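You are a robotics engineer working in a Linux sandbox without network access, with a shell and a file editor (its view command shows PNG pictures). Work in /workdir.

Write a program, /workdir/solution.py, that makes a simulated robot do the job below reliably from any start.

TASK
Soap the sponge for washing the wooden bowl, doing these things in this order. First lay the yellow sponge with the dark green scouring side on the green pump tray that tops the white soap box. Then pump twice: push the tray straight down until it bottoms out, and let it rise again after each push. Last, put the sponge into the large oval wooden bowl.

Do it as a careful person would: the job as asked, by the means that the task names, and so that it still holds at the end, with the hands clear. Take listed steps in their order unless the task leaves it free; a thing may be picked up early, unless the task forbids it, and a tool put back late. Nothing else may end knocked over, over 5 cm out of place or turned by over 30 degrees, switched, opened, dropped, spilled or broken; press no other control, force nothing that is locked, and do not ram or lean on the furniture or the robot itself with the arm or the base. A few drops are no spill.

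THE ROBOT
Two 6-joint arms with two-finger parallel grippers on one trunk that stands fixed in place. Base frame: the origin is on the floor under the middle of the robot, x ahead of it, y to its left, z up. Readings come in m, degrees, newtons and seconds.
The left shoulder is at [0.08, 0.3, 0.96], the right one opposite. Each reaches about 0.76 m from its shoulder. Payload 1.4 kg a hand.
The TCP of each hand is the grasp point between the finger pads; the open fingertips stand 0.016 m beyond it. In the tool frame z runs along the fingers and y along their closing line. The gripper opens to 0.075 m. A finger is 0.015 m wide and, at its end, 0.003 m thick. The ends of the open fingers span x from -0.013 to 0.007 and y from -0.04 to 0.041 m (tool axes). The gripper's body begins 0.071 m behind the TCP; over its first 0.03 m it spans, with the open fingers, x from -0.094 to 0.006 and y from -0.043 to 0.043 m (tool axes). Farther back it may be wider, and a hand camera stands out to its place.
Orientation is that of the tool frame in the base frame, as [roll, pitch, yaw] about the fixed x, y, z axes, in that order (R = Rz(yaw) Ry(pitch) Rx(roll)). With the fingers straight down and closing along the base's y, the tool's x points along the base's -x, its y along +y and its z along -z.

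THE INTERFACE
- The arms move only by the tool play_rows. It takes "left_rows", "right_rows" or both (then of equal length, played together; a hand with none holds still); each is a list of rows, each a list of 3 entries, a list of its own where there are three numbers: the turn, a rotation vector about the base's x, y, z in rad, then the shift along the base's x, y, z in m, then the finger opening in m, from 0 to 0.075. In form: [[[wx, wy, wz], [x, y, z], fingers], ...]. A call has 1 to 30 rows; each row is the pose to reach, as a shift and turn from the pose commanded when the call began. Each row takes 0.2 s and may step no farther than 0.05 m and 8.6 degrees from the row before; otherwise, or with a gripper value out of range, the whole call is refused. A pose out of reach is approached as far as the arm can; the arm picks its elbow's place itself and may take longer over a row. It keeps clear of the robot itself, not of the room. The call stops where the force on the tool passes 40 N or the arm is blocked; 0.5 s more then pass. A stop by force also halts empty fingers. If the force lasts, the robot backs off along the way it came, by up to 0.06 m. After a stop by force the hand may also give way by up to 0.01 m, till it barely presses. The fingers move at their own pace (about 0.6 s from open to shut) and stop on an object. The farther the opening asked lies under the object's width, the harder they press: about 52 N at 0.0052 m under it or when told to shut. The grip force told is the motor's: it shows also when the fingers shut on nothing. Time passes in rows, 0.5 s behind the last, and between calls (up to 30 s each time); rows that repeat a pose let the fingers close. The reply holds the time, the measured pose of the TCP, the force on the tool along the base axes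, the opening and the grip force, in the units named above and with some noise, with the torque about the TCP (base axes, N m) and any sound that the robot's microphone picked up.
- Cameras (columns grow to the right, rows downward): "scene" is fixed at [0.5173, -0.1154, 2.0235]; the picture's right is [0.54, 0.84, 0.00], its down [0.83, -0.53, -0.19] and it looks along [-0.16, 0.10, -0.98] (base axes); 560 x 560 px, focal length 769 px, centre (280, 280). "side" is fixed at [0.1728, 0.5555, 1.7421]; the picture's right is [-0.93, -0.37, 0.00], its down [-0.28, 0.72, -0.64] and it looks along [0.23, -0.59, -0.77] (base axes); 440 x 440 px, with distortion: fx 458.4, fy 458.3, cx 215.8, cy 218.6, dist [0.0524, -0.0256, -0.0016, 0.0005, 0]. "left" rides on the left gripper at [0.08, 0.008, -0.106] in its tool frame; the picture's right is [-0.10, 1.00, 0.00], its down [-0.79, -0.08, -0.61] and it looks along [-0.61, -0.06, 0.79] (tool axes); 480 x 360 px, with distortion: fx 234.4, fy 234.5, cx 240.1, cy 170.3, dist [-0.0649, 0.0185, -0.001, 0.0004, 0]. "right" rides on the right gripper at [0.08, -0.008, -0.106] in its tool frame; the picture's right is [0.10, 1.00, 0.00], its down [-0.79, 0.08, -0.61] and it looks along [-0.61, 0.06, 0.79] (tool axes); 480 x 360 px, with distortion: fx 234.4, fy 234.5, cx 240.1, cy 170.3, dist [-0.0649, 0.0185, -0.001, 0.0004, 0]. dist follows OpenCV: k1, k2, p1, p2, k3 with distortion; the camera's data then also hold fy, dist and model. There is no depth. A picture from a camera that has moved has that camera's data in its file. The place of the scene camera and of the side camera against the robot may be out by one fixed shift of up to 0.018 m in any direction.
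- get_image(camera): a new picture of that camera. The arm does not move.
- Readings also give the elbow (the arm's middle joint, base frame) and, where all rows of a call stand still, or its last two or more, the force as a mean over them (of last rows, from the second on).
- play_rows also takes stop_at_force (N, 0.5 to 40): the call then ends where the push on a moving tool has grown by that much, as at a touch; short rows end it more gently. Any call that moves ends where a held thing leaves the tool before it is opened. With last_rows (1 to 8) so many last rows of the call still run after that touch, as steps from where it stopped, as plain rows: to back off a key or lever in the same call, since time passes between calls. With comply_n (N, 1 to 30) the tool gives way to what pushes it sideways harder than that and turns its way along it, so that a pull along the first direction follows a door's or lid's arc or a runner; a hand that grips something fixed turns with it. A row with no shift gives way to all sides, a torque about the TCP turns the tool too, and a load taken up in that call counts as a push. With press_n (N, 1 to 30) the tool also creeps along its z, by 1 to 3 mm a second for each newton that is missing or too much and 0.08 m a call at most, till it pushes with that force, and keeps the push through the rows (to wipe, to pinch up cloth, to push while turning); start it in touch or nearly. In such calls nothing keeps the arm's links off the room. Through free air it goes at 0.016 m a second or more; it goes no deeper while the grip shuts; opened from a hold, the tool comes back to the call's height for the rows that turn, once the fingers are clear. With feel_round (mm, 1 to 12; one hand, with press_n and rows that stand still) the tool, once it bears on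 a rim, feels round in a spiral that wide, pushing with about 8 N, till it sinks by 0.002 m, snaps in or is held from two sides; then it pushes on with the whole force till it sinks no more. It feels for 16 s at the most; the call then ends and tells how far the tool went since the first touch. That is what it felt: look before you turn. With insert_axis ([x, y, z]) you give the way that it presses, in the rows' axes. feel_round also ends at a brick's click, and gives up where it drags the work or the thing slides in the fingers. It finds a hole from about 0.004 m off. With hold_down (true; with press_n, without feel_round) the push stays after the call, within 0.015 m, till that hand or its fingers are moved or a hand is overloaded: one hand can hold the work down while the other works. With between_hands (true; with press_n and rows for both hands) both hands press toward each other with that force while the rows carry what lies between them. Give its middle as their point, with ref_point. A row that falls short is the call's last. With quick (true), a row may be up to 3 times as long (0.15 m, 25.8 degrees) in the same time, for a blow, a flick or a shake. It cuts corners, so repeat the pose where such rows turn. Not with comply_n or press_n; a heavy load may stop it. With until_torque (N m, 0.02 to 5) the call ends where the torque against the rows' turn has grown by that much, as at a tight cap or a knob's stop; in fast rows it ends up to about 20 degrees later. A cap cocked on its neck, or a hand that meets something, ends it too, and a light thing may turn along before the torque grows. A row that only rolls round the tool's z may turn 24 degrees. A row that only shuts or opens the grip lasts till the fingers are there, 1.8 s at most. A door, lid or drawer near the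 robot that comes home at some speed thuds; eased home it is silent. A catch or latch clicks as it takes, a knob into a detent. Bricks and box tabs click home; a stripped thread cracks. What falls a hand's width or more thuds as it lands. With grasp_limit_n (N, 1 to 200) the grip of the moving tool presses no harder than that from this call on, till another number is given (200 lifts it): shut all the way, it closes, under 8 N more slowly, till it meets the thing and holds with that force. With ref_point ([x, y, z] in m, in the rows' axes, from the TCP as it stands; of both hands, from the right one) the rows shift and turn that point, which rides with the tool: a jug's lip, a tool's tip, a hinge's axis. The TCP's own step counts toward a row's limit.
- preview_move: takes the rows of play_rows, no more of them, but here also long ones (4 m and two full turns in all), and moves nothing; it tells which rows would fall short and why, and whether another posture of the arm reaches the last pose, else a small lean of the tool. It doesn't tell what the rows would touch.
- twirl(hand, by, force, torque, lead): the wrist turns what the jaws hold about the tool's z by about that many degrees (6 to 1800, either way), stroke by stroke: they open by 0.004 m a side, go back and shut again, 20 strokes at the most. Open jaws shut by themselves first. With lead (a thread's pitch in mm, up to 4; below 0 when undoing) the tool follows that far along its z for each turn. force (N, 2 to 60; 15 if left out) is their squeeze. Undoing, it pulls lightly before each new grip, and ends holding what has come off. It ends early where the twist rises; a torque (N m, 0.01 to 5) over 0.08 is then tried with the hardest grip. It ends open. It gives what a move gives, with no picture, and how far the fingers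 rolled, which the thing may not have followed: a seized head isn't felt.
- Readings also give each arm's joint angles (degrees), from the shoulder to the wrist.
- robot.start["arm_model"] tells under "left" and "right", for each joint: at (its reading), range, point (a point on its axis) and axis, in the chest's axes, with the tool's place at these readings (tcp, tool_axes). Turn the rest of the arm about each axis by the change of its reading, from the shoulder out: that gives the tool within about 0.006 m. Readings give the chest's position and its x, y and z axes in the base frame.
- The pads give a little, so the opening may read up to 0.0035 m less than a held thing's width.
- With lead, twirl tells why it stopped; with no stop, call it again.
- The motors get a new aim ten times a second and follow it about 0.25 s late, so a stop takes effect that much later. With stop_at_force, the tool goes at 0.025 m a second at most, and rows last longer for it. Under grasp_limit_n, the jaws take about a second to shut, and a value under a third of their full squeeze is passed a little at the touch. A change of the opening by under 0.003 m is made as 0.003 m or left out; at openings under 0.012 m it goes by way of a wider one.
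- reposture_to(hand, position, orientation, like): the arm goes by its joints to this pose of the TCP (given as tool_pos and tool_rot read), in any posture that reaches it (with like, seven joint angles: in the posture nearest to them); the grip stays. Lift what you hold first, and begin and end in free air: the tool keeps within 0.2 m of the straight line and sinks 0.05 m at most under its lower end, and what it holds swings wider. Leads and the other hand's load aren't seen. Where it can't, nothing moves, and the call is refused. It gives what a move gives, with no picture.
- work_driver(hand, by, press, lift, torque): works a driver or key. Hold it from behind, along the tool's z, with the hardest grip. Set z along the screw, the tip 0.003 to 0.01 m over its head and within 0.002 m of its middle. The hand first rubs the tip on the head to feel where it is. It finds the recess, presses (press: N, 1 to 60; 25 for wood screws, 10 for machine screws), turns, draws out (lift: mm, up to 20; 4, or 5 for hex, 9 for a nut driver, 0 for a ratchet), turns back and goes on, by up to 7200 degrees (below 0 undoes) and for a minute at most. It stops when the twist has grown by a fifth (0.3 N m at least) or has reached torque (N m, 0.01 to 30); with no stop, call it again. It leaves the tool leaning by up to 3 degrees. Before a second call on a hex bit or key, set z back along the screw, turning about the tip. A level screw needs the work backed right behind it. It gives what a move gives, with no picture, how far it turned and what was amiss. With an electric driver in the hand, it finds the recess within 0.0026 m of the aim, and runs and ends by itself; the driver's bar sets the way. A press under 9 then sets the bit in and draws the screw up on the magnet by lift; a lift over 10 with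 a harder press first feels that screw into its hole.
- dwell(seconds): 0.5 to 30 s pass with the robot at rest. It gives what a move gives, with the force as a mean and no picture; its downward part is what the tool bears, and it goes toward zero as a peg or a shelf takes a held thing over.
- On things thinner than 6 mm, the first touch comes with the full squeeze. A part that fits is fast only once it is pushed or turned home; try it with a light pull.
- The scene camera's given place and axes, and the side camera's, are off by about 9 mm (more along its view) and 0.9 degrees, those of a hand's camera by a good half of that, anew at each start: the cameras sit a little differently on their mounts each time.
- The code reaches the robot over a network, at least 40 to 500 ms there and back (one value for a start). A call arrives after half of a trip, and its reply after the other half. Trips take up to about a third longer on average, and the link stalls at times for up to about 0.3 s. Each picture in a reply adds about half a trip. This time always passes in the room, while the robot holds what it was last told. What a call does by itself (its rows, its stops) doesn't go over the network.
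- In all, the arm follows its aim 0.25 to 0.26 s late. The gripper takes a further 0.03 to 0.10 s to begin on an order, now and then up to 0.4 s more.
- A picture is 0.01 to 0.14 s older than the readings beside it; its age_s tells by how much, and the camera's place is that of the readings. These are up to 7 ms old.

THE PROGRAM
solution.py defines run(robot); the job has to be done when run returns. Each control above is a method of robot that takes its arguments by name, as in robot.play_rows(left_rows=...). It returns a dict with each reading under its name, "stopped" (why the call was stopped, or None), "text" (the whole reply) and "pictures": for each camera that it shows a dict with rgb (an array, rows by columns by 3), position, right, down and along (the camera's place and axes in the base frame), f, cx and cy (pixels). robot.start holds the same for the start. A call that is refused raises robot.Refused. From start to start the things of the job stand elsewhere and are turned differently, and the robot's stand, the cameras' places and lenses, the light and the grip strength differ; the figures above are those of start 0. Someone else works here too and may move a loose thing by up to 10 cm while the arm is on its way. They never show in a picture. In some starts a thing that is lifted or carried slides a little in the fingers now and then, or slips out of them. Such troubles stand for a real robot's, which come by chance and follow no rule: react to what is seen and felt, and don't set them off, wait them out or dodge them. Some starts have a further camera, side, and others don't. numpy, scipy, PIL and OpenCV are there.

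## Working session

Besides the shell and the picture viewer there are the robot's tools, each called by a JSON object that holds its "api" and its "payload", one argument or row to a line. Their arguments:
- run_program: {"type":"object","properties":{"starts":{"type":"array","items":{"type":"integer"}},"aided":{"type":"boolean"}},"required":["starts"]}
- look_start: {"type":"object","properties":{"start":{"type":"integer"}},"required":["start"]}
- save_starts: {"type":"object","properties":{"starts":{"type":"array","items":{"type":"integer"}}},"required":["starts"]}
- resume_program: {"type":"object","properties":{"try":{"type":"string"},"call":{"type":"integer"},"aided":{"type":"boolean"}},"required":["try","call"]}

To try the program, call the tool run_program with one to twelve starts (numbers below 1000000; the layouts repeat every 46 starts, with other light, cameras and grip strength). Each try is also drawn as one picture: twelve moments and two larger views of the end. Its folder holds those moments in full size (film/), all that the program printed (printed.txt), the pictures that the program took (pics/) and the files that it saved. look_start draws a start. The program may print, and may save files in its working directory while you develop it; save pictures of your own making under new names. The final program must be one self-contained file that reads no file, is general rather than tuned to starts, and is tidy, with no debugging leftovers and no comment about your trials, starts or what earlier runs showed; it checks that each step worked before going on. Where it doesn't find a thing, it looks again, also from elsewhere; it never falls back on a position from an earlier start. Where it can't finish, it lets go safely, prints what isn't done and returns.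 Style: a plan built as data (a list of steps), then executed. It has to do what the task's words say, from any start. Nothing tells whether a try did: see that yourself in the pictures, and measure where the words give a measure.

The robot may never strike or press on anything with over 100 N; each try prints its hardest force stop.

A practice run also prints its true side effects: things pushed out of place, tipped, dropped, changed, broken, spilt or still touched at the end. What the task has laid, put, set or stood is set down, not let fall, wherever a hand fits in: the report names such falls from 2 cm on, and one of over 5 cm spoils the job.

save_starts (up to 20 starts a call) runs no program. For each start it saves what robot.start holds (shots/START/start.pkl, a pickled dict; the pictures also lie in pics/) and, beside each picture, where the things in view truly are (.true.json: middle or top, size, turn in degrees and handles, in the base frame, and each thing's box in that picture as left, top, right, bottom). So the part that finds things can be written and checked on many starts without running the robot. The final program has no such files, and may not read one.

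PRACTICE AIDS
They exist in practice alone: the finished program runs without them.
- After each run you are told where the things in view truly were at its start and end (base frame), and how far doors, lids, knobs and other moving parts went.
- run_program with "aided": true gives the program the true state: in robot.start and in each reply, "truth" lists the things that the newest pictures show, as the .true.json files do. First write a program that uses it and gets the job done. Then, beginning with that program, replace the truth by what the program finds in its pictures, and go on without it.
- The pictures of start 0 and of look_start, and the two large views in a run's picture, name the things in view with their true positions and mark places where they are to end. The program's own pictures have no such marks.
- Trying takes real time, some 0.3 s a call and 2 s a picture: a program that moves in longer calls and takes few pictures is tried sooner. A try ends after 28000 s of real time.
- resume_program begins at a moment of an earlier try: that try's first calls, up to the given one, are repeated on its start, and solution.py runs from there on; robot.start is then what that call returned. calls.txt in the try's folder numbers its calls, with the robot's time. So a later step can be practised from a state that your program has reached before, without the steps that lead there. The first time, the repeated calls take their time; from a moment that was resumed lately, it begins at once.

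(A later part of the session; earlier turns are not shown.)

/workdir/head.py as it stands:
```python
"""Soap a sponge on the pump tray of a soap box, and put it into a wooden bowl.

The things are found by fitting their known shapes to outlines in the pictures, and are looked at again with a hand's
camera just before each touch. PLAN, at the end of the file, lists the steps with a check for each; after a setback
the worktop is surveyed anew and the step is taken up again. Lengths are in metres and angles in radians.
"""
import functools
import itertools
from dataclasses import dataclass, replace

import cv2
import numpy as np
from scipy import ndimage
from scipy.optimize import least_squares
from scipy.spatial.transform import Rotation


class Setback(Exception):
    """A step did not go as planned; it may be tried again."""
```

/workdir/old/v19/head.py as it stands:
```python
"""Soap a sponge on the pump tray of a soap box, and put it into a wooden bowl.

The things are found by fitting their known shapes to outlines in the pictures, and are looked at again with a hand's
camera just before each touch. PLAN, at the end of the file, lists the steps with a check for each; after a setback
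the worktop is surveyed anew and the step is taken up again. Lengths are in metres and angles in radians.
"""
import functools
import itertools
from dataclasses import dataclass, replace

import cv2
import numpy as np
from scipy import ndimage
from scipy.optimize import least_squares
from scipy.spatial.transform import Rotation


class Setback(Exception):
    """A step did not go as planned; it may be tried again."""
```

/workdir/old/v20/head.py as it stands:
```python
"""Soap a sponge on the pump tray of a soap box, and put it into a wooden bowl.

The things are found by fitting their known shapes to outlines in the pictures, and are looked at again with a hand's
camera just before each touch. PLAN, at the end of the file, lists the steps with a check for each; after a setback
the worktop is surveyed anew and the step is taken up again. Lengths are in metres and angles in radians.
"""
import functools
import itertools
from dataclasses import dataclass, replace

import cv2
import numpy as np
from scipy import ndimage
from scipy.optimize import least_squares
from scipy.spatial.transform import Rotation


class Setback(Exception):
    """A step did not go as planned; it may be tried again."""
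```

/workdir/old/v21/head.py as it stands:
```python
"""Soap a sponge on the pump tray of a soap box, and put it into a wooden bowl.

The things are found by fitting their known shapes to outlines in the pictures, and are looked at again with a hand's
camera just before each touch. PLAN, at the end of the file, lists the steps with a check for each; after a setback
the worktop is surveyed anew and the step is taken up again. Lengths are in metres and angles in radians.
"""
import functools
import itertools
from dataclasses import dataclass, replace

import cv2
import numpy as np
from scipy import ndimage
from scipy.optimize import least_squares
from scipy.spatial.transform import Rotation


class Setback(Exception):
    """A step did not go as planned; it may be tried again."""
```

```bash
cd /workdir && ls && cat build.sh && wc -l head.py k_*.py solution.py && ls runs | tail -30
```

```text
an1.py
bowlfit.py
bowlrep.py
bowltab.py
bowlw.py
build.sh
callno.py
chroma.py
closetest.py
cols.py
dat.py
data
devlog.py
dottest.py
drift.py
dump.py
ed.py
equiv.py
fartest.py
glancetest.py
harvest.py
head.py
hookfeat.py
hooktest.py
k_aided.py
k_eyes.py
k_job.py
k_kin.py
k_move.py
k_plan.py
k_see.py
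k_view.py
k_world.py
kin.py
lay.py
lib0.py
mont.py
moves.py
old
padcol.py
picks.py
pics
pics.py
plan2.py
plantest.py
plantest2.py
pumpdrift.py
pumptest.py
rect.py
replay.py
retreat.py
rimgap.py
runs
seeshow.py
seetest.py
shape.py
shots
show.py
solution.py
start0
stats.py
study.py
study2.py
study3.py
summ.py
survrep.py
survtest.py
t.py
tail.py
tile.py
tipfit.py
tipref.pkl
tips.py
tiptest.py
tt.py
vanttest.py
view
#!/bin/bash
# build.sh dev|final
P="head.py k_kin.py k_world.py k_view.py k_see.py k_eyes.py k_plan.py k_move.py k_job.py"
if [ "$1" = final ]; then cat $P | grep -v '#DBG' > solution.py; else cat $P devlog.py > solution.py; fi
python -c "import ast;ast.parse(open('solution.py').read())" && wc -l solution.py
    19 head.py
    34 k_aided.py
   198 k_eyes.py
   403 k_job.py
    70 k_kin.py
   183 k_move.py
   245 k_plan.py
   273 k_see.py
   155 k_view.py
   190 k_world.py
  1801 solution.py
  3571 total
034_start91
034_start92
034_start93
034_start94
034_start95
034_start96
035_start100
035_start101
035_start102
035_start103
035_start104
035_start105
035_start81
035_start83
035_start95
035_start97
035_start98
035_start99
036_start106
036_start107
036_start108
036_start109
036_start110
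036_start111
036_start112
036_start113
036_start114
036_start115
036_start116
036_start117
```

```bash
cd /workdir && cat runs/036_start109/trace.txt | head -150; ls runs/036_start109; cat dump.py show.py
```

```text
== 1 #0 find the sponge, the soap box and the bowl
  9 saw box 0.82/0.87/0.84/0.81 d[ 6  0 -1] -0° bowl 0.75/0.77/0.76/0.71 d[1 5 0] 1° sponge 0.95/0.87/0.85/0.64 d[6 1 1] -0°
== 11 #8 lay the sponge on the tray
fetch right 7.9 40.0 0.026 relay right 10.0
  14 saw sponge 0.79 d[ 6 -1 -1] 0° mis z6 [-2 -1  1]
  off [ 8.  1. 29.] 1.0
  20 saw sponge 0.83 d[ 5  2 -1] 1° mis z3 [-1 -2  0]
  off [3. 1. 3.] 1.0
  23 glance sponge 0.98 [ 3  1 -1]
  lateral -1.9
  26 before g0.1 off [ 0.9 -1.   0.8] [ 0.436 -0.111  0.926]
  27 before g4.9 off [ 1.9 -0.4  1.7] [ 0.437 -0.11   0.927]
  29 gripped r g7.0 32mm true-believed [-3 -1 -3] top 21 at [ 0.437 -0.11   0.936]
  31 lifted r g7.1 32mm true-believed [-4  0 -3] top 22 at [ 0.435 -0.11   0.963]
seat 10 -10.0 3.2
  34 vantage r g6.8 32mm true-believed [ 4 -2 -9] top 25 at [ 0.454 -0.026  1.016]
  35 saw NONE 0.16 0.14 0.13 0.12
lay the sponge on the tray: the box is not to be seen where it was
  41 saw box 0.81/0.81/0.40/0.37 d[ 8 -9 -1] -0° bowl 0.77/0.75/0.57 d[ 5 -6 -1] 1°
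seat 12 0.0 2.2
  44 vantage r g7.2 32mm true-believed [  0  -3 -10] top 35 at [0.382 0.073 1.033]
  45 saw box 0.41 d[5 3 0] 0° mis z8 [0 0 0]
seat 12 -10.0 4.0
  51 glance box 0.00 [0 0 0]
seat 12 -10.0 4.0
  55 vantage r g7.3 32mm true-believed [ 1  1 -3] top 23 at [ 0.455 -0.047  1.057]
  56 saw NONE 0.14 0.10
lay the sponge on the tray: the box is not to be seen where it was
  62 saw box 0.82/0.82/0.40/0.38 d[ 8 -6 -1] -0° bowl 0.78/0.73/0.61 d[ 5 -3 -1] 0°
seat 10 -10.0 2.7
  66 vantage r g7.2 32mm true-believed [  4  -3 -15] top 22 at [ 0.451 -0.057  1.011]
  67 saw NONE 0.19 0.10
lay the sponge on the tray: the box is not to be seen where it was
  73 saw box 0.81/0.81/0.40 d[10 -5  0] -0° bowl 0.77/0.75/0.57 d[ 8 -2 -1] 1°
seat 12 0.0 2.6
  76 vantage r g7.4 32mm true-believed [  0  -6 -18] top 27 at [ 0.395 -0.069  1.001]
  77 saw box 0.55 d[ 6  0 -1] 1° mis z4 [-1  0  1]
seat 10 -10.0 3.4
  81 glance box 0.00 [0 0 0]
seat 10 -10.0 3.4
  85 vantage r g7.0 32mm true-believed [-1 -1 -8] top 22 at [ 0.405 -0.048  1.024]
  86 saw box 0.40 d[  3 -13   0] 1° mis z10 [0 0 0]
seat 12 0.0 2.4
  91 release r g7.0 32mm true-believed [ 0  0 -2] top 22 at [0.45  0.032 0.978]
  93 glance sponge 0.95 [ 2  0 -5]
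  leg 0: out -0 side 0.4
  leg 8: out 6 side -0.7
  97 glance sponge 0.96 [ 2  1 -4]
  leg 16: out 19 side -1.8
  leg 24: out 21 side -2.9
  leg 33: out 33 side -2.2
  leg 45: out 42 side -4.7
  leg 60: out 66 side -11.7
  caught 0
  105 saw sponge 0.75 d[ 0 -1  1] 1° mis z9 [-1  0  0]
== 107 #86 pump the first time
  109 saw sponge 0.82 d[3 1 1] 1° mis z8 [-1  1  0]
  push right tilt 30: 24.5 mm 6.5 N 0.008
  push right tilt 30: 26.3 mm 7.2 N 0.008
  push right tilt 30: 27.8 mm 6.6 N 0.008
  120 saw sponge 0.93 d[2 3 0] 1° mis z6 [-1  1  0] S
== 122 #98 pump the second time
  124 saw sponge 0.92 d[2 2 0] 1° mis z7 [-1  0  0] S
  push right tilt 30: 23.7 mm 5.6 N 0.008
  push right tilt 30: 26.5 mm 6.2 N 0.008
  push right tilt 30: 28.5 mm 5.8 N 0.008
  135 saw sponge 0.94 d[2 3 0] 1° mis z6 [-1  0  0] S
== 137 #110 put the sponge into the bowl
fetch right 3.6 40.0 -0.0 relay right 11.0
  139 saw sponge 1.00 d[1 0 1] 1° mis z10 [-1  0  0] S
  off [ 8.  3. 20.] 2.0
  143 saw sponge 1.00 d[ 0 -1  1] 0° mis z9 [-1  0  0] S
  off [0. 1. 0.] 0.0
  148 glance sponge 0.80 [ 0  1 -2]
  lateral -1.2
  151 before g0.1 off [ 2.  -0.3 -1.4] [0.449 0.032 0.973]
  152 before g5.9 off [ 0.7 -0.3 -1.9] [0.45  0.031 0.971]
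  154 gripped r g9.0 33mm true-believed [ 2 -1 -5] top 19 at [0.45  0.03  0.984]
  156 lifted r g8.7 33mm true-believed [ 2 -2 -5] top 19 at [0.45  0.03  1.015]
  159 vantage r g9.1 33mm true-believed [ 1  3 -1] top 21 at [ 0.48  -0.205  1.115]
  162 saw bowl 0.66/0.65/0.54 d[0 0 0] 1° mis z10 [ 1 -1 -2] S
bowl [2.3] drop 4 [ -0.  51.  37.  58.  -5. -17.] [ 0.63  -0.297  0.955] [-0.12  -0.091  0.989]
  167 saw bowl 0.59/0.38 d[11  2  0] -1° S
  171 saw bowl 0.55/0.37 d[12  2  0] -2° S
  177 saw bowl 0.54/0.32 d[13  0  0] -1° S
  179 release r g8.6 33mm true-believed [1 0 0] top 22 at [ 0.632 -0.297  0.958]
  left [-0.03  -0.004  0.063] 0.032 0.0
  in bowl right 84.9
== 187 #152 take the hands clear
Done: the sponge is soaped and lies in the bowl.
calls.txt
film
film.png
log.pkl
pics
printed.txt
solution.py
trace.txt
import pickle,sys,numpy as np
np.set_printoptions(precision=3,suppress=True,linewidth=220)
L=pickle.load(open(sys.argv[1]+'/log.pkl','rb'));a=int(sys.argv[2]);b=int(sys.argv[3]) if len(sys.argv)>3 else None
T={};n=0
for i,(name,k,r) in enumerate(L):
    if name not in('mark','start'): n+=1
    for t in r.get('truth',[]): T[t['name']]=t
    if i not in range(len(L))[a:b]: continue
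    tr=(T['sponge']['centre'],T.get('soap caddy tray',{}).get('now')) if 'sponge' in T else ''
    if name=='mark': print(i,'==',*k)
    elif name=='get_image': print(i,f'#{n}','pic',k['camera'])
    elif name=='play_rows':
        h='left' if 'left_rows' in k else 'right';rows=k[h+'_rows']
        print(i,f'#{n}',h[0],len(rows),np.array(rows[-1][1]),'->',np.array(r[h+'_tool_pos']),np.delete(r[h+'_joint angles'],2).round().astype(int),'F',r[h+'_wrist_force'],'g',r[h+'_finger_gap'],r[h+'_grip_force'],*tr,(r['stopped'] or '')[:70])
import pickle,sys,numpy as np,cv2
# show.py ncols run:idx,idx ...   (idx of a get_image; draws the fit that follows it)
n=int(sys.argv[1]);ims=[];H=300
for a in sys.argv[2:]:
    d,ix=a.split(':');L=pickle.load(open(f'runs/{d}/log.pkl','rb'))
    for i in map(int,ix.split(',')):
        while L[i][0]!='get_image': i+=1
        c=L[i][1]['camera'];im=np.array(L[i][2]['pictures'][c]['rgb'],np.uint8)[:,:,::-1].copy()
        j=i
        while j<len(L) and L[j][0]=='get_image': j+=1
        if j<len(L) and L[j][0]=='saw':
            for th,g in L[j][1].items():
                if th=='mis': continue
                for cam,m,p in g:
                    if cam==c: cv2.polylines(im,[p.round().astype(np.int32)],True,(255,0,255),1)
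        im=cv2.resize(im,(int(im.shape[1]*H/im.shape[0]),H),interpolation=cv2.INTER_AREA);cv2.putText(im,f'{d} {i}',(3,H-6),0,0.5,(255,0,255),1);ims.append(im)
rows=[np.hstack(ims[k:k+n]) for k in range(0,len(ims),n)];W=max(r.shape[1] for r in rows)
cv2.imwrite('view/a.png',np.vstack([np.pad(r,((0,0),(0,W-r.shape[1]),(0,0))) for r in rows]))
```

```bash
cd /workdir && cat head.py k_kin.py k_world.py k_view.py
```

```text
"""Soap a sponge on the pump tray of a soap box, and put it into a wooden bowl.

The things are found by fitting their known shapes to outlines in the pictures, and are looked at again with a hand's
camera just before each touch. PLAN, at the end of the file, lists the steps with a check for each; after a setback
the worktop is surveyed anew and the step is taken up again. Lengths are in metres and angles in radians.
"""
import functools
import itertools
from dataclasses import dataclass, replace

import cv2
import numpy as np
from scipy import ndimage
from scipy.optimize import least_squares
from scipy.spatial.transform import Rotation


class Setback(Exception):
    """A step did not go as planned; it may be tried again."""


# ---------------------------------------------------------------- the arms
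HANDS = ("left", "right")
SIDE = {"left": 1.0, "right": -1.0}
UP = np.array([0.0, 0.0, 1.0])
UPPER_ARM, FOREARM, WRIST_LINK = 0.264, 0.2522, 0.074
FOREARM_BEND = np.radians(13.76)
WRIST_IN_TOOL = np.array([-0.044, 0.0, -0.1663])
JOINT_LOW = np.radians([-100.0, -88.0, 16.0, -88.0, -88.0, -118.0])
JOINT_HIGH = np.radians([100.0, 118.0, 175.0, 88.0, 88.0, 118.0])
LEAST_ELBOW = np.radians(27)  # straighter than this, the arm moves erratically and misreads forces


def arm_base(hand):
    return np.array([0.06, 0.3 * SIDE[hand], 0.96])


def turn(axis, angle):
    """Rotation matrices about a base axis (0, 1 or 2), for any array of angles."""
    angle = np.asarray(angle, float)
    i, j = (axis + 1) % 3, (axis + 2) % 3
    m = np.zeros(angle.shape + (3, 3))
    m[..., axis, axis] = 1.0
    m[..., i, i] = m[..., j, j] = np.cos(angle)
    m[..., j, i] = np.sin(angle)
    m[..., i, j] = -np.sin(angle)
    return m


def apply(rot, vec):
    return np.einsum("...ij,...j->...i", rot, vec)


def tool_axes(heading, tilt, roll=0.0, spin=0.0):
    """Fingers down, leaning by tilt towards heading, rolled about that heading, spun about themselves."""
    return turn(2, heading) @ turn(0, roll) @ turn(1, np.pi - np.asarray(tilt)) @ turn(2, spin)


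def forward(hand, q):
    """TCP, tool axes and the points shoulder, elbow, joint 4, wrist, joint 5 motor for joint angles q."""
    q = np.asarray(q, float)
    swing = turn(2, q[..., 0])
    shoulder = arm_base(hand) + 0.02 * swing[..., 0]
    elbow = shoulder + UPPER_ARM * (swing @ turn(1, q[..., 1]))[..., 2]
    joint4 = elbow + FOREARM * (swing @ turn(1, q[..., 1] + q[..., 2] - FOREARM_BEND))[..., 2]
    link = swing @ turn(1, q[..., 1] + q[..., 2] + q[..., 3])
    wrist = joint4 + WRIST_LINK * link[..., 2]
    rot = link @ turn(0, q[..., 4]) @ turn(2, q[..., 5])
    points = np.stack([shoulder, elbow, joint4, wrist, wrist - 0.06 * link[..., 0]], -2)
    return wrist - apply(rot, WRIST_IN_TOOL), rot, points


def inverse(hand, pos, rot):
    """Joint angles for tool poses, and their least distance from a joint's end (negative: out of reach)."""
    wrist = pos + apply(rot, WRIST_IN_TOOL) - arm_base(hand)
    swing = np.arctan2(wrist[..., 1], wrist[..., 0])
    local = turn(2, -swing) @ rot
    pitch = np.arctan2(local[..., 0, 2], local[..., 2, 2]) % (2 * np.pi)
    side = -np.arcsin(np.clip(local[..., 1, 2], -1, 1))
    spin = np.arctan2(local[..., 1, 0], local[..., 1, 1])
    out = np.hypot(wrist[..., 0], wrist[..., 1]) - 0.02 - WRIST_LINK * np.sin(pitch)
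    high = wrist[..., 2] - WRIST_LINK * np.cos(pitch)
    cosine = (out ** 2 + high ** 2 - UPPER_ARM ** 2 - FOREARM ** 2) / (2 * UPPER_ARM * FOREARM)
    bend = np.arccos(np.clip(cosine, -1, 1))
    lift = np.arctan2(out, high) - np.arctan2(FOREARM * np.sin(bend), UPPER_ARM + FOREARM * np.cos(bend))
    elbow = bend + FOREARM_BEND
    q = np.stack([swing, lift, elbow, pitch - lift - elbow, side, spin], -1)
    slack = np.minimum(q - JOINT_LOW, JOINT_HIGH - q).min(-1)
    return q, slack - np.maximum(cosine - 1, 0)


# ---------------------------------------------------------------- the things and the room
WORKTOP = 0.91
SPONGE = np.array([0.09, 0.06, 0.032])
BOX = np.array([0.13, 0.09, 0.048])
TRAY = np.array([0.116, 0.076, 0.008])
BOWL = np.array([0.34, 0.233, 0.104])
# The bowl's wall: shares of the way from its middle to its rim, and the heights there.
BOWL_OUTSIDE = ([0.40, 0.52, 0.70, 0.82, 0.877, 0.935, 1.0], [0.0, 0.008, 0.02, 0.035, 0.055, 0.08, 0.104])
BOWL_INSIDE = ([0.0, 0.40, 0.52, 0.67, 0.77, 0.83, 0.89, 0.95], [0.010, 0.011, 0.016, 0.028, 0.042, 0.06, 0.082, 0.104])
# Two cross-sections of a finger in the tool frame: z, the span in x, and the thickness.
FINGER_END = ((0.016, (-0.0075, 0.003), 0.0025), (-0.016, (-0.04, 0.0015), 0.0093))
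OPEN, TOUCH, PINCH, SHUT = 0.075, 0.046, 0.032, 0.0
SAG = 0.01  # a hand hangs about this much lower than its motors read
RANDOM = np.random.default_rng(0)


@dataclass
class Pose:
    pos: np.ndarray
    rot: np.ndarray

    @property
    def yaw(self):
        return float(np.arctan2(self.rot[1, 0], self.rot[0, 0]))

    def __matmul__(self, other):
        return Pose(self.pos + apply(self.rot, other.pos), self.rot @ other.rot)

    def __getitem__(self, index):
        return Pose(self.pos[index], self.rot[index])

    def inverted(self):
        back = np.swapaxes(self.rot, -1, -2)
        return Pose(-apply(back, self.pos), back)

    def shifted(self, shift):
        return Pose(self.pos + shift, self.rot)

    def changed(self, before, after):
        """This pose with the shift and the turn that lead from before to after."""
        return Pose(self.pos + after.pos - before.pos, after.rot @ before.rot.T @ self.rot)

    def carry(self, points):
        """Points given in this frame, in the outer frame."""
        return self.pos[..., None, :] + points @ np.swapaxes(self.rot, -1, -2)

    def local(self, points):
        return (points - self.pos) @ self.rot


def grid(*axes):
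    return [a.ravel() for a in np.meshgrid(*axes, indexing="ij")]


def level_unit(vec):
    return vec * [1, 1, 0] / np.hypot(vec[0], vec[1])


def heading_of(vec):
    return np.arctan2(vec[..., 1], vec[..., 0])


def angle_between(rot_a, rot_b):
    return np.arccos(np.clip((np.sum(rot_a * rot_b, (-1, -2)) - 1) / 2, -1, 1))


def corner_distance(*overs):
    """Distance from the region in which all of these coordinates are negative."""
    over = np.stack(overs, -1)
    return np.linalg.norm(np.maximum(over, 0), axis=-1) + np.minimum(over.max(-1), 0)


def box_distance(points, half):
    return corner_distance(*np.moveaxis(np.abs(points) - half, -1, 0))


def afloat(sponge, box, margin=0.0):
    """Whether a sponge with this pose would lie at the tray's height but beside the box, which cannot be."""
    place = box.local(sponge.pos)
    return place[2] > BOX[2] and box_distance(place[:2], BOX[:2] / 2) > margin


def bowl_reach(points):
    """0 in the bowl's middle, 1 at its rim."""
    return np.hypot(points[..., 0] / BOWL[0], points[..., 1] / BOWL[1]) * 2


@functools.cache
def bowl_field(cell=0.0025):
    """Distance from the bowl's wall, on a grid over one quarter of it."""
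    cells = np.moveaxis(np.indices((104, 84, 80)), 0, -1) * cell
    reach = bowl_reach(cells)
    solid = (reach <= 1) & (cells[..., 2] <= np.interp(reach, *BOWL_INSIDE))
    field = np.where(solid, 0.5 - ndimage.distance_transform_edt(solid), ndimage.distance_transform_edt(~solid) - 0.5)
    return field * cell, cell


def bowl_distance(points):
    field, cell = bowl_field()
    folded = np.concatenate([np.abs(points[..., :2]), points[..., 2:]], -1)
    return ndimage.map_coordinates(field, np.moveaxis(folded, -1, 0) / cell, order=1, mode="nearest")


def hand_balls(gap):
    """Balls (x, y, z, radius) round the hand and its camera; the radii allow for the wrist's play."""
    finger = [(-0.002, 0.002, 0.011, 0.005), (-0.003, 0.003, 0.0, 0.009), (-0.006, 0.005, -0.016, 0.013),
              (-0.009, 0.008, -0.034, 0.018), (-0.013, 0.010, -0.055, 0.024)]
    balls = [(x, side * (gap / 2 + y), z, r) for x, y, z, r in finger for side in (-1, 1)]
    balls += [(x, y, -0.088, r) for x, r in ((-0.012, 0.027), (-0.045, 0.03), (-0.078, 0.03)) for y in (-0.03, 0.03)]
    balls += [(-0.044, 0, -0.125, 0.045), (0.012, 0, -0.122, 0.018), (0.036, 0, -0.119, 0.018),
              (0.06, 0, -0.116, 0.019), (0.085, 0, -0.113, 0.032)]
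    return np.array(balls)


def sponge_balls():
    x, y = grid([-0.031, 0.0, 0.031], [-0.016, 0.016])
    return np.column_stack([x, y, 0 * x, np.full(len(x), SPONGE[2] / 2)])


def arm_balls(tool, links, gap, held=None):
    """Centres and radii of balls round the whole arm, with the sponge if held gives its pose in the tool."""
    balls = hand_balls(gap)
    if held is not None:
        sponge = sponge_balls()
        balls = np.vstack([balls, np.column_stack([held.carry(sponge[:, :3]), sponge[:, 3]])])
    share = np.array([[0.5, 0.5, 0, 0, 0], [0, 1, 0, 0, 0], [0, 0.67, 0.33, 0, 0], [0, 0.33, 0.67, 0, 0],
                      [0, 0, 1, 0, 0], [0, 0, 0, 1, 0], [0, 0, 0, 0, 1]])
    centres = np.concatenate([tool.carry(balls[:, :3]), share @ links], -2)
    return centres, np.concatenate([balls[:, 3], [0.04, 0.05, 0.04, 0.04, 0.05, 0.045, 0.045]])


class Room:
    """What the cameras have shown. Box and bowl are posed at their foot, the sponge at its middle.
    front and left bound the part of the worktop that is known to bear things."""

    def __init__(self):
        self.sponge = self.box = self.bowl = None
        self.front, self.left = np.inf, -np.inf
        self.misread = {hand: Pose(SAG * UP, np.eye(3)) for hand in HANDS}

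    def as_read(self, hand, tool):
        """What the motors read when the hand truly has this pose."""
        return Pose(tool.pos + self.misread[hand].pos, self.misread[hand].rot @ tool.rot)

    def as_true(self, hand, tool):
        return Pose(tool.pos - self.misread[hand].pos, self.misread[hand].rot.T @ tool.rot)

    def joints_for(self, hand, tool):
        tool = self.as_read(hand, tool)
        return inverse(hand, tool.pos, tool.rot)

    def sponge_on_tray(self):
        place = self.box.local(self.sponge.pos) - (BOX[2] + SPONGE[2] / 2) * UP
        return np.all(np.abs(place) < [0.03, 0.022, 0.01])

    def from_box(self, points):
        return box_distance(self.box.local(points), BOX * [0.5, 0.5, 1])

    def room_at(self, places):
        """Distance of places on the worktop from the box and the bowl."""
        return np.minimum(self.from_box(places), bowl_distance(self.bowl.local(places + 0.08 * UP)))

    def is_free(self, places, radius):
        """Whether these places lie on known worktop, with so much room round them."""
        x, y = places[:, 0], places[:, 1]
        return (x >= self.front) & (y <= self.left) & (y > self.right_end() + 0.1) & (self.room_at(places) > radius)

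    def right_end(self):
        """Tall furniture may stand beside the worktop: only as far as the bowl lies is the room known to be free."""
        if self.bowl is None:
            return -0.26
        return min(-0.26, self.bowl.pos[1] - np.hypot(*(self.bowl.rot[1, :2] * BOWL[:2] / 2)))

    def clearance(self, hand, q, gap, held=None, with_sponge=False):
        """Centres of the arm's balls and their distance from worktop, things, furniture and the other arm."""
        pos, rot, links = forward(hand, q)
        centres, radii = arm_balls(self.as_true(hand, Pose(pos, rot)), links, gap, held)
        x, y, z = np.moveaxis(centres, -1, 0)
        gaps = [z - WORKTOP, corner_distance(0.28 - x, y - self.right_end()), corner_distance(0.5 - x, 1.39 - z),
                corner_distance(x - 0.24, y * SIDE[hand] + 0.22)]
        if self.box is not None:
            gaps.append(self.from_box(centres))
        if self.bowl is not None:
            gaps.append(bowl_distance(self.bowl.local(centres)))
            gaps.append(corner_distance(0.7 - x, self.bowl.pos[1] + 0.13 - y, z - WORKTOP - BOWL[2]))
        if with_sponge and self.sponge is not None:
            gaps.append(box_distance(self.sponge.local(centres), SPONGE / 2))
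        return centres, np.min(gaps, 0) - radii


# ---------------------------------------------------------------- pictures
def spin_of(vec):
    return Rotation.from_rotvec(vec).as_matrix()


def hull_order(pixels):
    return cv2.convexHull(pixels.astype(np.float32), returnPoints=False)[:, 0]


def outside_by(corners, pixels):
    """Signed distance of pixels from the convex hull of the corners."""
    ring = corners[hull_order(corners)]
    edges = np.roll(ring, -1, 0) - ring
    normals = edges[:, ::-1] * [1, -1] / np.maximum(np.linalg.norm(edges, axis=1, keepdims=True), 1e-9)
    return (pixels @ normals.T - np.sum(ring * normals, 1)).max(1)


def camera_pose(picture):
    u, _, vt = np.linalg.svd(np.array([picture["right"], picture["down"], picture["along"]], float))
    return Pose(np.array(picture["position"], float), (u @ vt).T)


class View:
    """A picture with its camera. Pixels are 'flat' once the lens distortion is taken out."""

    def __init__(self, picture, camera, tool=None):
        self.pos, self.axes = camera.pos, camera.rot.T
        self.focal = np.array([picture["f"], picture.get("fy", picture["f"])], float)
        self.centre = np.array([picture["cx"], picture["cy"]], float)
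        self.dist = np.array(picture.get("dist", np.zeros(5)), float)
        self.rgb = cv2.GaussianBlur(np.asarray(picture["rgb"], np.float32) / 255, (0, 0), 0.8)
        self.hue, self.sat, self.val = np.moveaxis(cv2.cvtColor(self.rgb, cv2.COLOR_RGB2HSV), -1, 0)
        self.white = max(np.percentile(self.val, 92), 0.5)
        self.hidden = np.zeros(self.val.shape, bool)
        self.carried = np.zeros(self.val.shape, bool)
        self.tool = tool
        self.pivot = self.pos if tool is None else tool.pos
        self.doubt = np.repeat([0.007, 0.011] if tool is None else [0.007, 0.05], 3)

    def skew(self, error):
        """What a pose error of the camera, in units of its doubt, does to the world that it sees."""
        shift, rot = error[:3] * self.doubt[:3], spin_of(error[3:] * self.doubt[3:])
        return Pose(self.pivot - rot @ self.pivot + shift, rot)

    def depth(self, points):
        return (points - self.pos) @ self.axes[2]

    def project_flat(self, points):
        local = (points - self.pos) @ self.axes.T
        return local[..., :2] / np.maximum(local[..., 2:], 0.02) * self.focal + self.centre

    def project(self, points):
        x, y = np.moveaxis(np.clip((self.project_flat(points) - self.centre) / self.focal, -1.6, 1.6), -1, 0)
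        k1, k2, p1, p2, k3 = self.dist
        r2 = x * x + y * y
        gain = 1 + r2 * (k1 + r2 * (k2 + r2 * k3))
        bent = [x * gain + 2 * p1 * x * y + p2 * (r2 + 2 * x * x), y * gain + p1 * (r2 + 2 * y * y) + 2 * p2 * x * y]
        return np.stack(bent, -1) * self.focal + self.centre

    def flatten(self, pixels):
        matrix = np.array([[self.focal[0], 0, self.centre[0]], [0, self.focal[1], self.centre[1]], [0, 0, 1]])
        pixels = np.asarray(pixels, float).reshape(-1, 1, 2)
        return cv2.undistortPoints(pixels, matrix, self.dist, P=matrix).reshape(-1, 2)

    def on_level(self, pixels, height, near=None):
        """Where the rays through these pixels meet a level plane; rays that only graze it end beside the point near."""
        xy = (self.flatten(pixels) - self.centre) / self.focal
        rays = np.column_stack([xy, np.ones(len(xy))]) @ self.axes
        rays /= np.linalg.norm(rays, axis=1, keepdims=True)
        fall, pull = np.minimum(rays[:, 2], -0.05), 0.0 if near is None else 0.03
        beside = 0.0 if near is None else rays @ (near - self.pos)
        return self.pos + rays * (((height - self.pos[2]) * fall + pull * beside) / (fall ** 2 + pull))[:, None]

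    def ahead(self):
        """For each pixel, how far ahead of the robot it lies at the height of the bowl's rim."""
        rows, columns = np.indices(self.val.shape).reshape(2, -1)
        return self.on_level(np.column_stack([columns, rows]), WORKTOP + BOWL[2])[:, 0].reshape(self.val.shape)

    def mint(self):
        """How much each pixel looks like the soaped sponge, which is a paler and lighter green than the tray."""
        red, green = self.rgb[..., 0], self.rgb[..., 1]
        greenness = np.interp(self.hue, [65, 90, 155, 180], [0, 1, 1, 0]) * np.interp(self.sat, [0.08, 0.18], [0, 1])
        paleness = np.interp(red / (green + 1e-3), [0.35, 0.75], [0, 1])
        return (greenness * paleness * np.sqrt(red / self.white)).astype(np.float32)

    def frames(self, pixels):
        return np.all((pixels > 0) & (pixels < self.val.shape[::-1]), -1)

    def hides(self, pixels):
        return self.sample(self.hidden.astype(np.float32), pixels) > 0

    def sample(self, image, pixels):
        pixels = np.asarray(pixels, np.float32)
        return cv2.remap(image, pixels[..., 0], pixels[..., 1], cv2.INTER_LINEAR, borderMode=cv2.BORDER_REPLICATE)

    def rim(self, points, count=100):
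        """Points spread evenly along the outline that a convex body shows, and their outward normals in the picture."""
        ring = points[hull_order(self.project_flat(points))]
        ring = np.vstack([ring, ring[:1]])
        run = np.append(0, np.cumsum(np.linalg.norm(np.diff(self.project_flat(ring), axis=0), axis=1)))
        rim = np.column_stack([np.interp(np.arange(count) * run[-1] / count, run, axis) for axis in ring.T])
        along = np.roll(self.project(rim), -1, 0) - np.roll(self.project(rim), 1, 0)
        return rim, along[:, ::-1] * [1, -1] / np.maximum(np.linalg.norm(along, axis=1, keepdims=True), 1e-9)

    def silhouette(self, points):
        mask = np.zeros(self.val.shape, np.uint8)
        cv2.fillPoly(mask, [np.round(self.project(self.rim(points)[0]) * 8).astype(np.int32)], 1, shift=3)
        return mask > 0

    def covered_by(self, centres, radii):
        mask = np.zeros(self.val.shape, np.uint8)
        for pixel, radius, depth in zip(self.project(centres), radii, self.depth(centres)):
            if depth > 1.2 * radius:
                cv2.circle(mask, np.round(pixel).astype(int).tolist(), int(self.focal[0] * radius / depth), 1, -1)
        return mask > 0

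    def outline(self, blob, hidden, most=120):
        """Flat pixels on a convex blob's edge, save for dents and what borders on the frame or on hidden pixels."""
        contours = cv2.findContours(blob.astype(np.uint8), cv2.RETR_EXTERNAL, cv2.CHAIN_APPROX_NONE)[0]
        contour = np.vstack([c[:, 0] for c in contours]).astype(float)
        along = np.roll(contour, -4, 0) - np.roll(contour, 4, 0)
        normal = along[:, ::-1] * [-1, 1] / np.maximum(np.linalg.norm(along, axis=1, keepdims=True), 1e-9)
        steps = np.arange(-2.5, 3.1, 0.5)
        colours = self.sample(self.rgb, contour[:, None] + normal[:, None] * steps[:, None])
        slope = np.linalg.norm(np.diff(colours, axis=1), axis=2) ** 3 + 1e-12
        edge = contour + normal * (slope @ (steps[:-1] + 0.25) / slope.sum(1))[:, None]
        keep = np.all((contour > 2) & (contour < np.array(blob.shape[::-1]) - 3), 1)
        keep &= outside_by(contour, contour) > -2.5
        keep &= self.sample(hidden.astype(np.float32), (contour + 4 * normal)[None])[0] < 0.5
        edge = edge[keep]
        return self.flatten(edge[:: max(1, len(edge) // most)]) if len(edge) else edge

    def coloured(self, hue_from, hue_to, sat, val):
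        return (self.hue > hue_from) & (self.hue < hue_to) & (self.sat > sat) & (self.val > val * self.white)


MOUNT_SHIFTS = np.column_stack(grid(*[np.arange(-0.015, 0.0151, 0.00125)] * 3))


def fingertip_fit(view):
    """How well each shift of a hand camera on its mount lays the open fingertips on edges in its picture."""
    light = np.sqrt(view.val)
    score = np.zeros(len(MOUNT_SHIFTS))
    for side in (-1, 1):
        ends = [(x, side * (OPEN / 2 + 0.0005 + y), z) for z, xs, thick in FINGER_END for x in xs for y in (0, thick)]
        rim, normal = view.rim(view.tool.carry(np.array(ends)), 60)
        tip = view.tool.local(rim)[:, 2] > -0.012
        pixels = view.project(rim[tip] - (MOUNT_SHIFTS @ view.tool.rot.T)[:, None])
        step = view.sample(light, pixels + 1.5 * normal[tip]) - view.sample(light, pixels - 1.5 * normal[tip])
        score += np.clip(step, -0.05, 0.3).mean(1)
    return score
```

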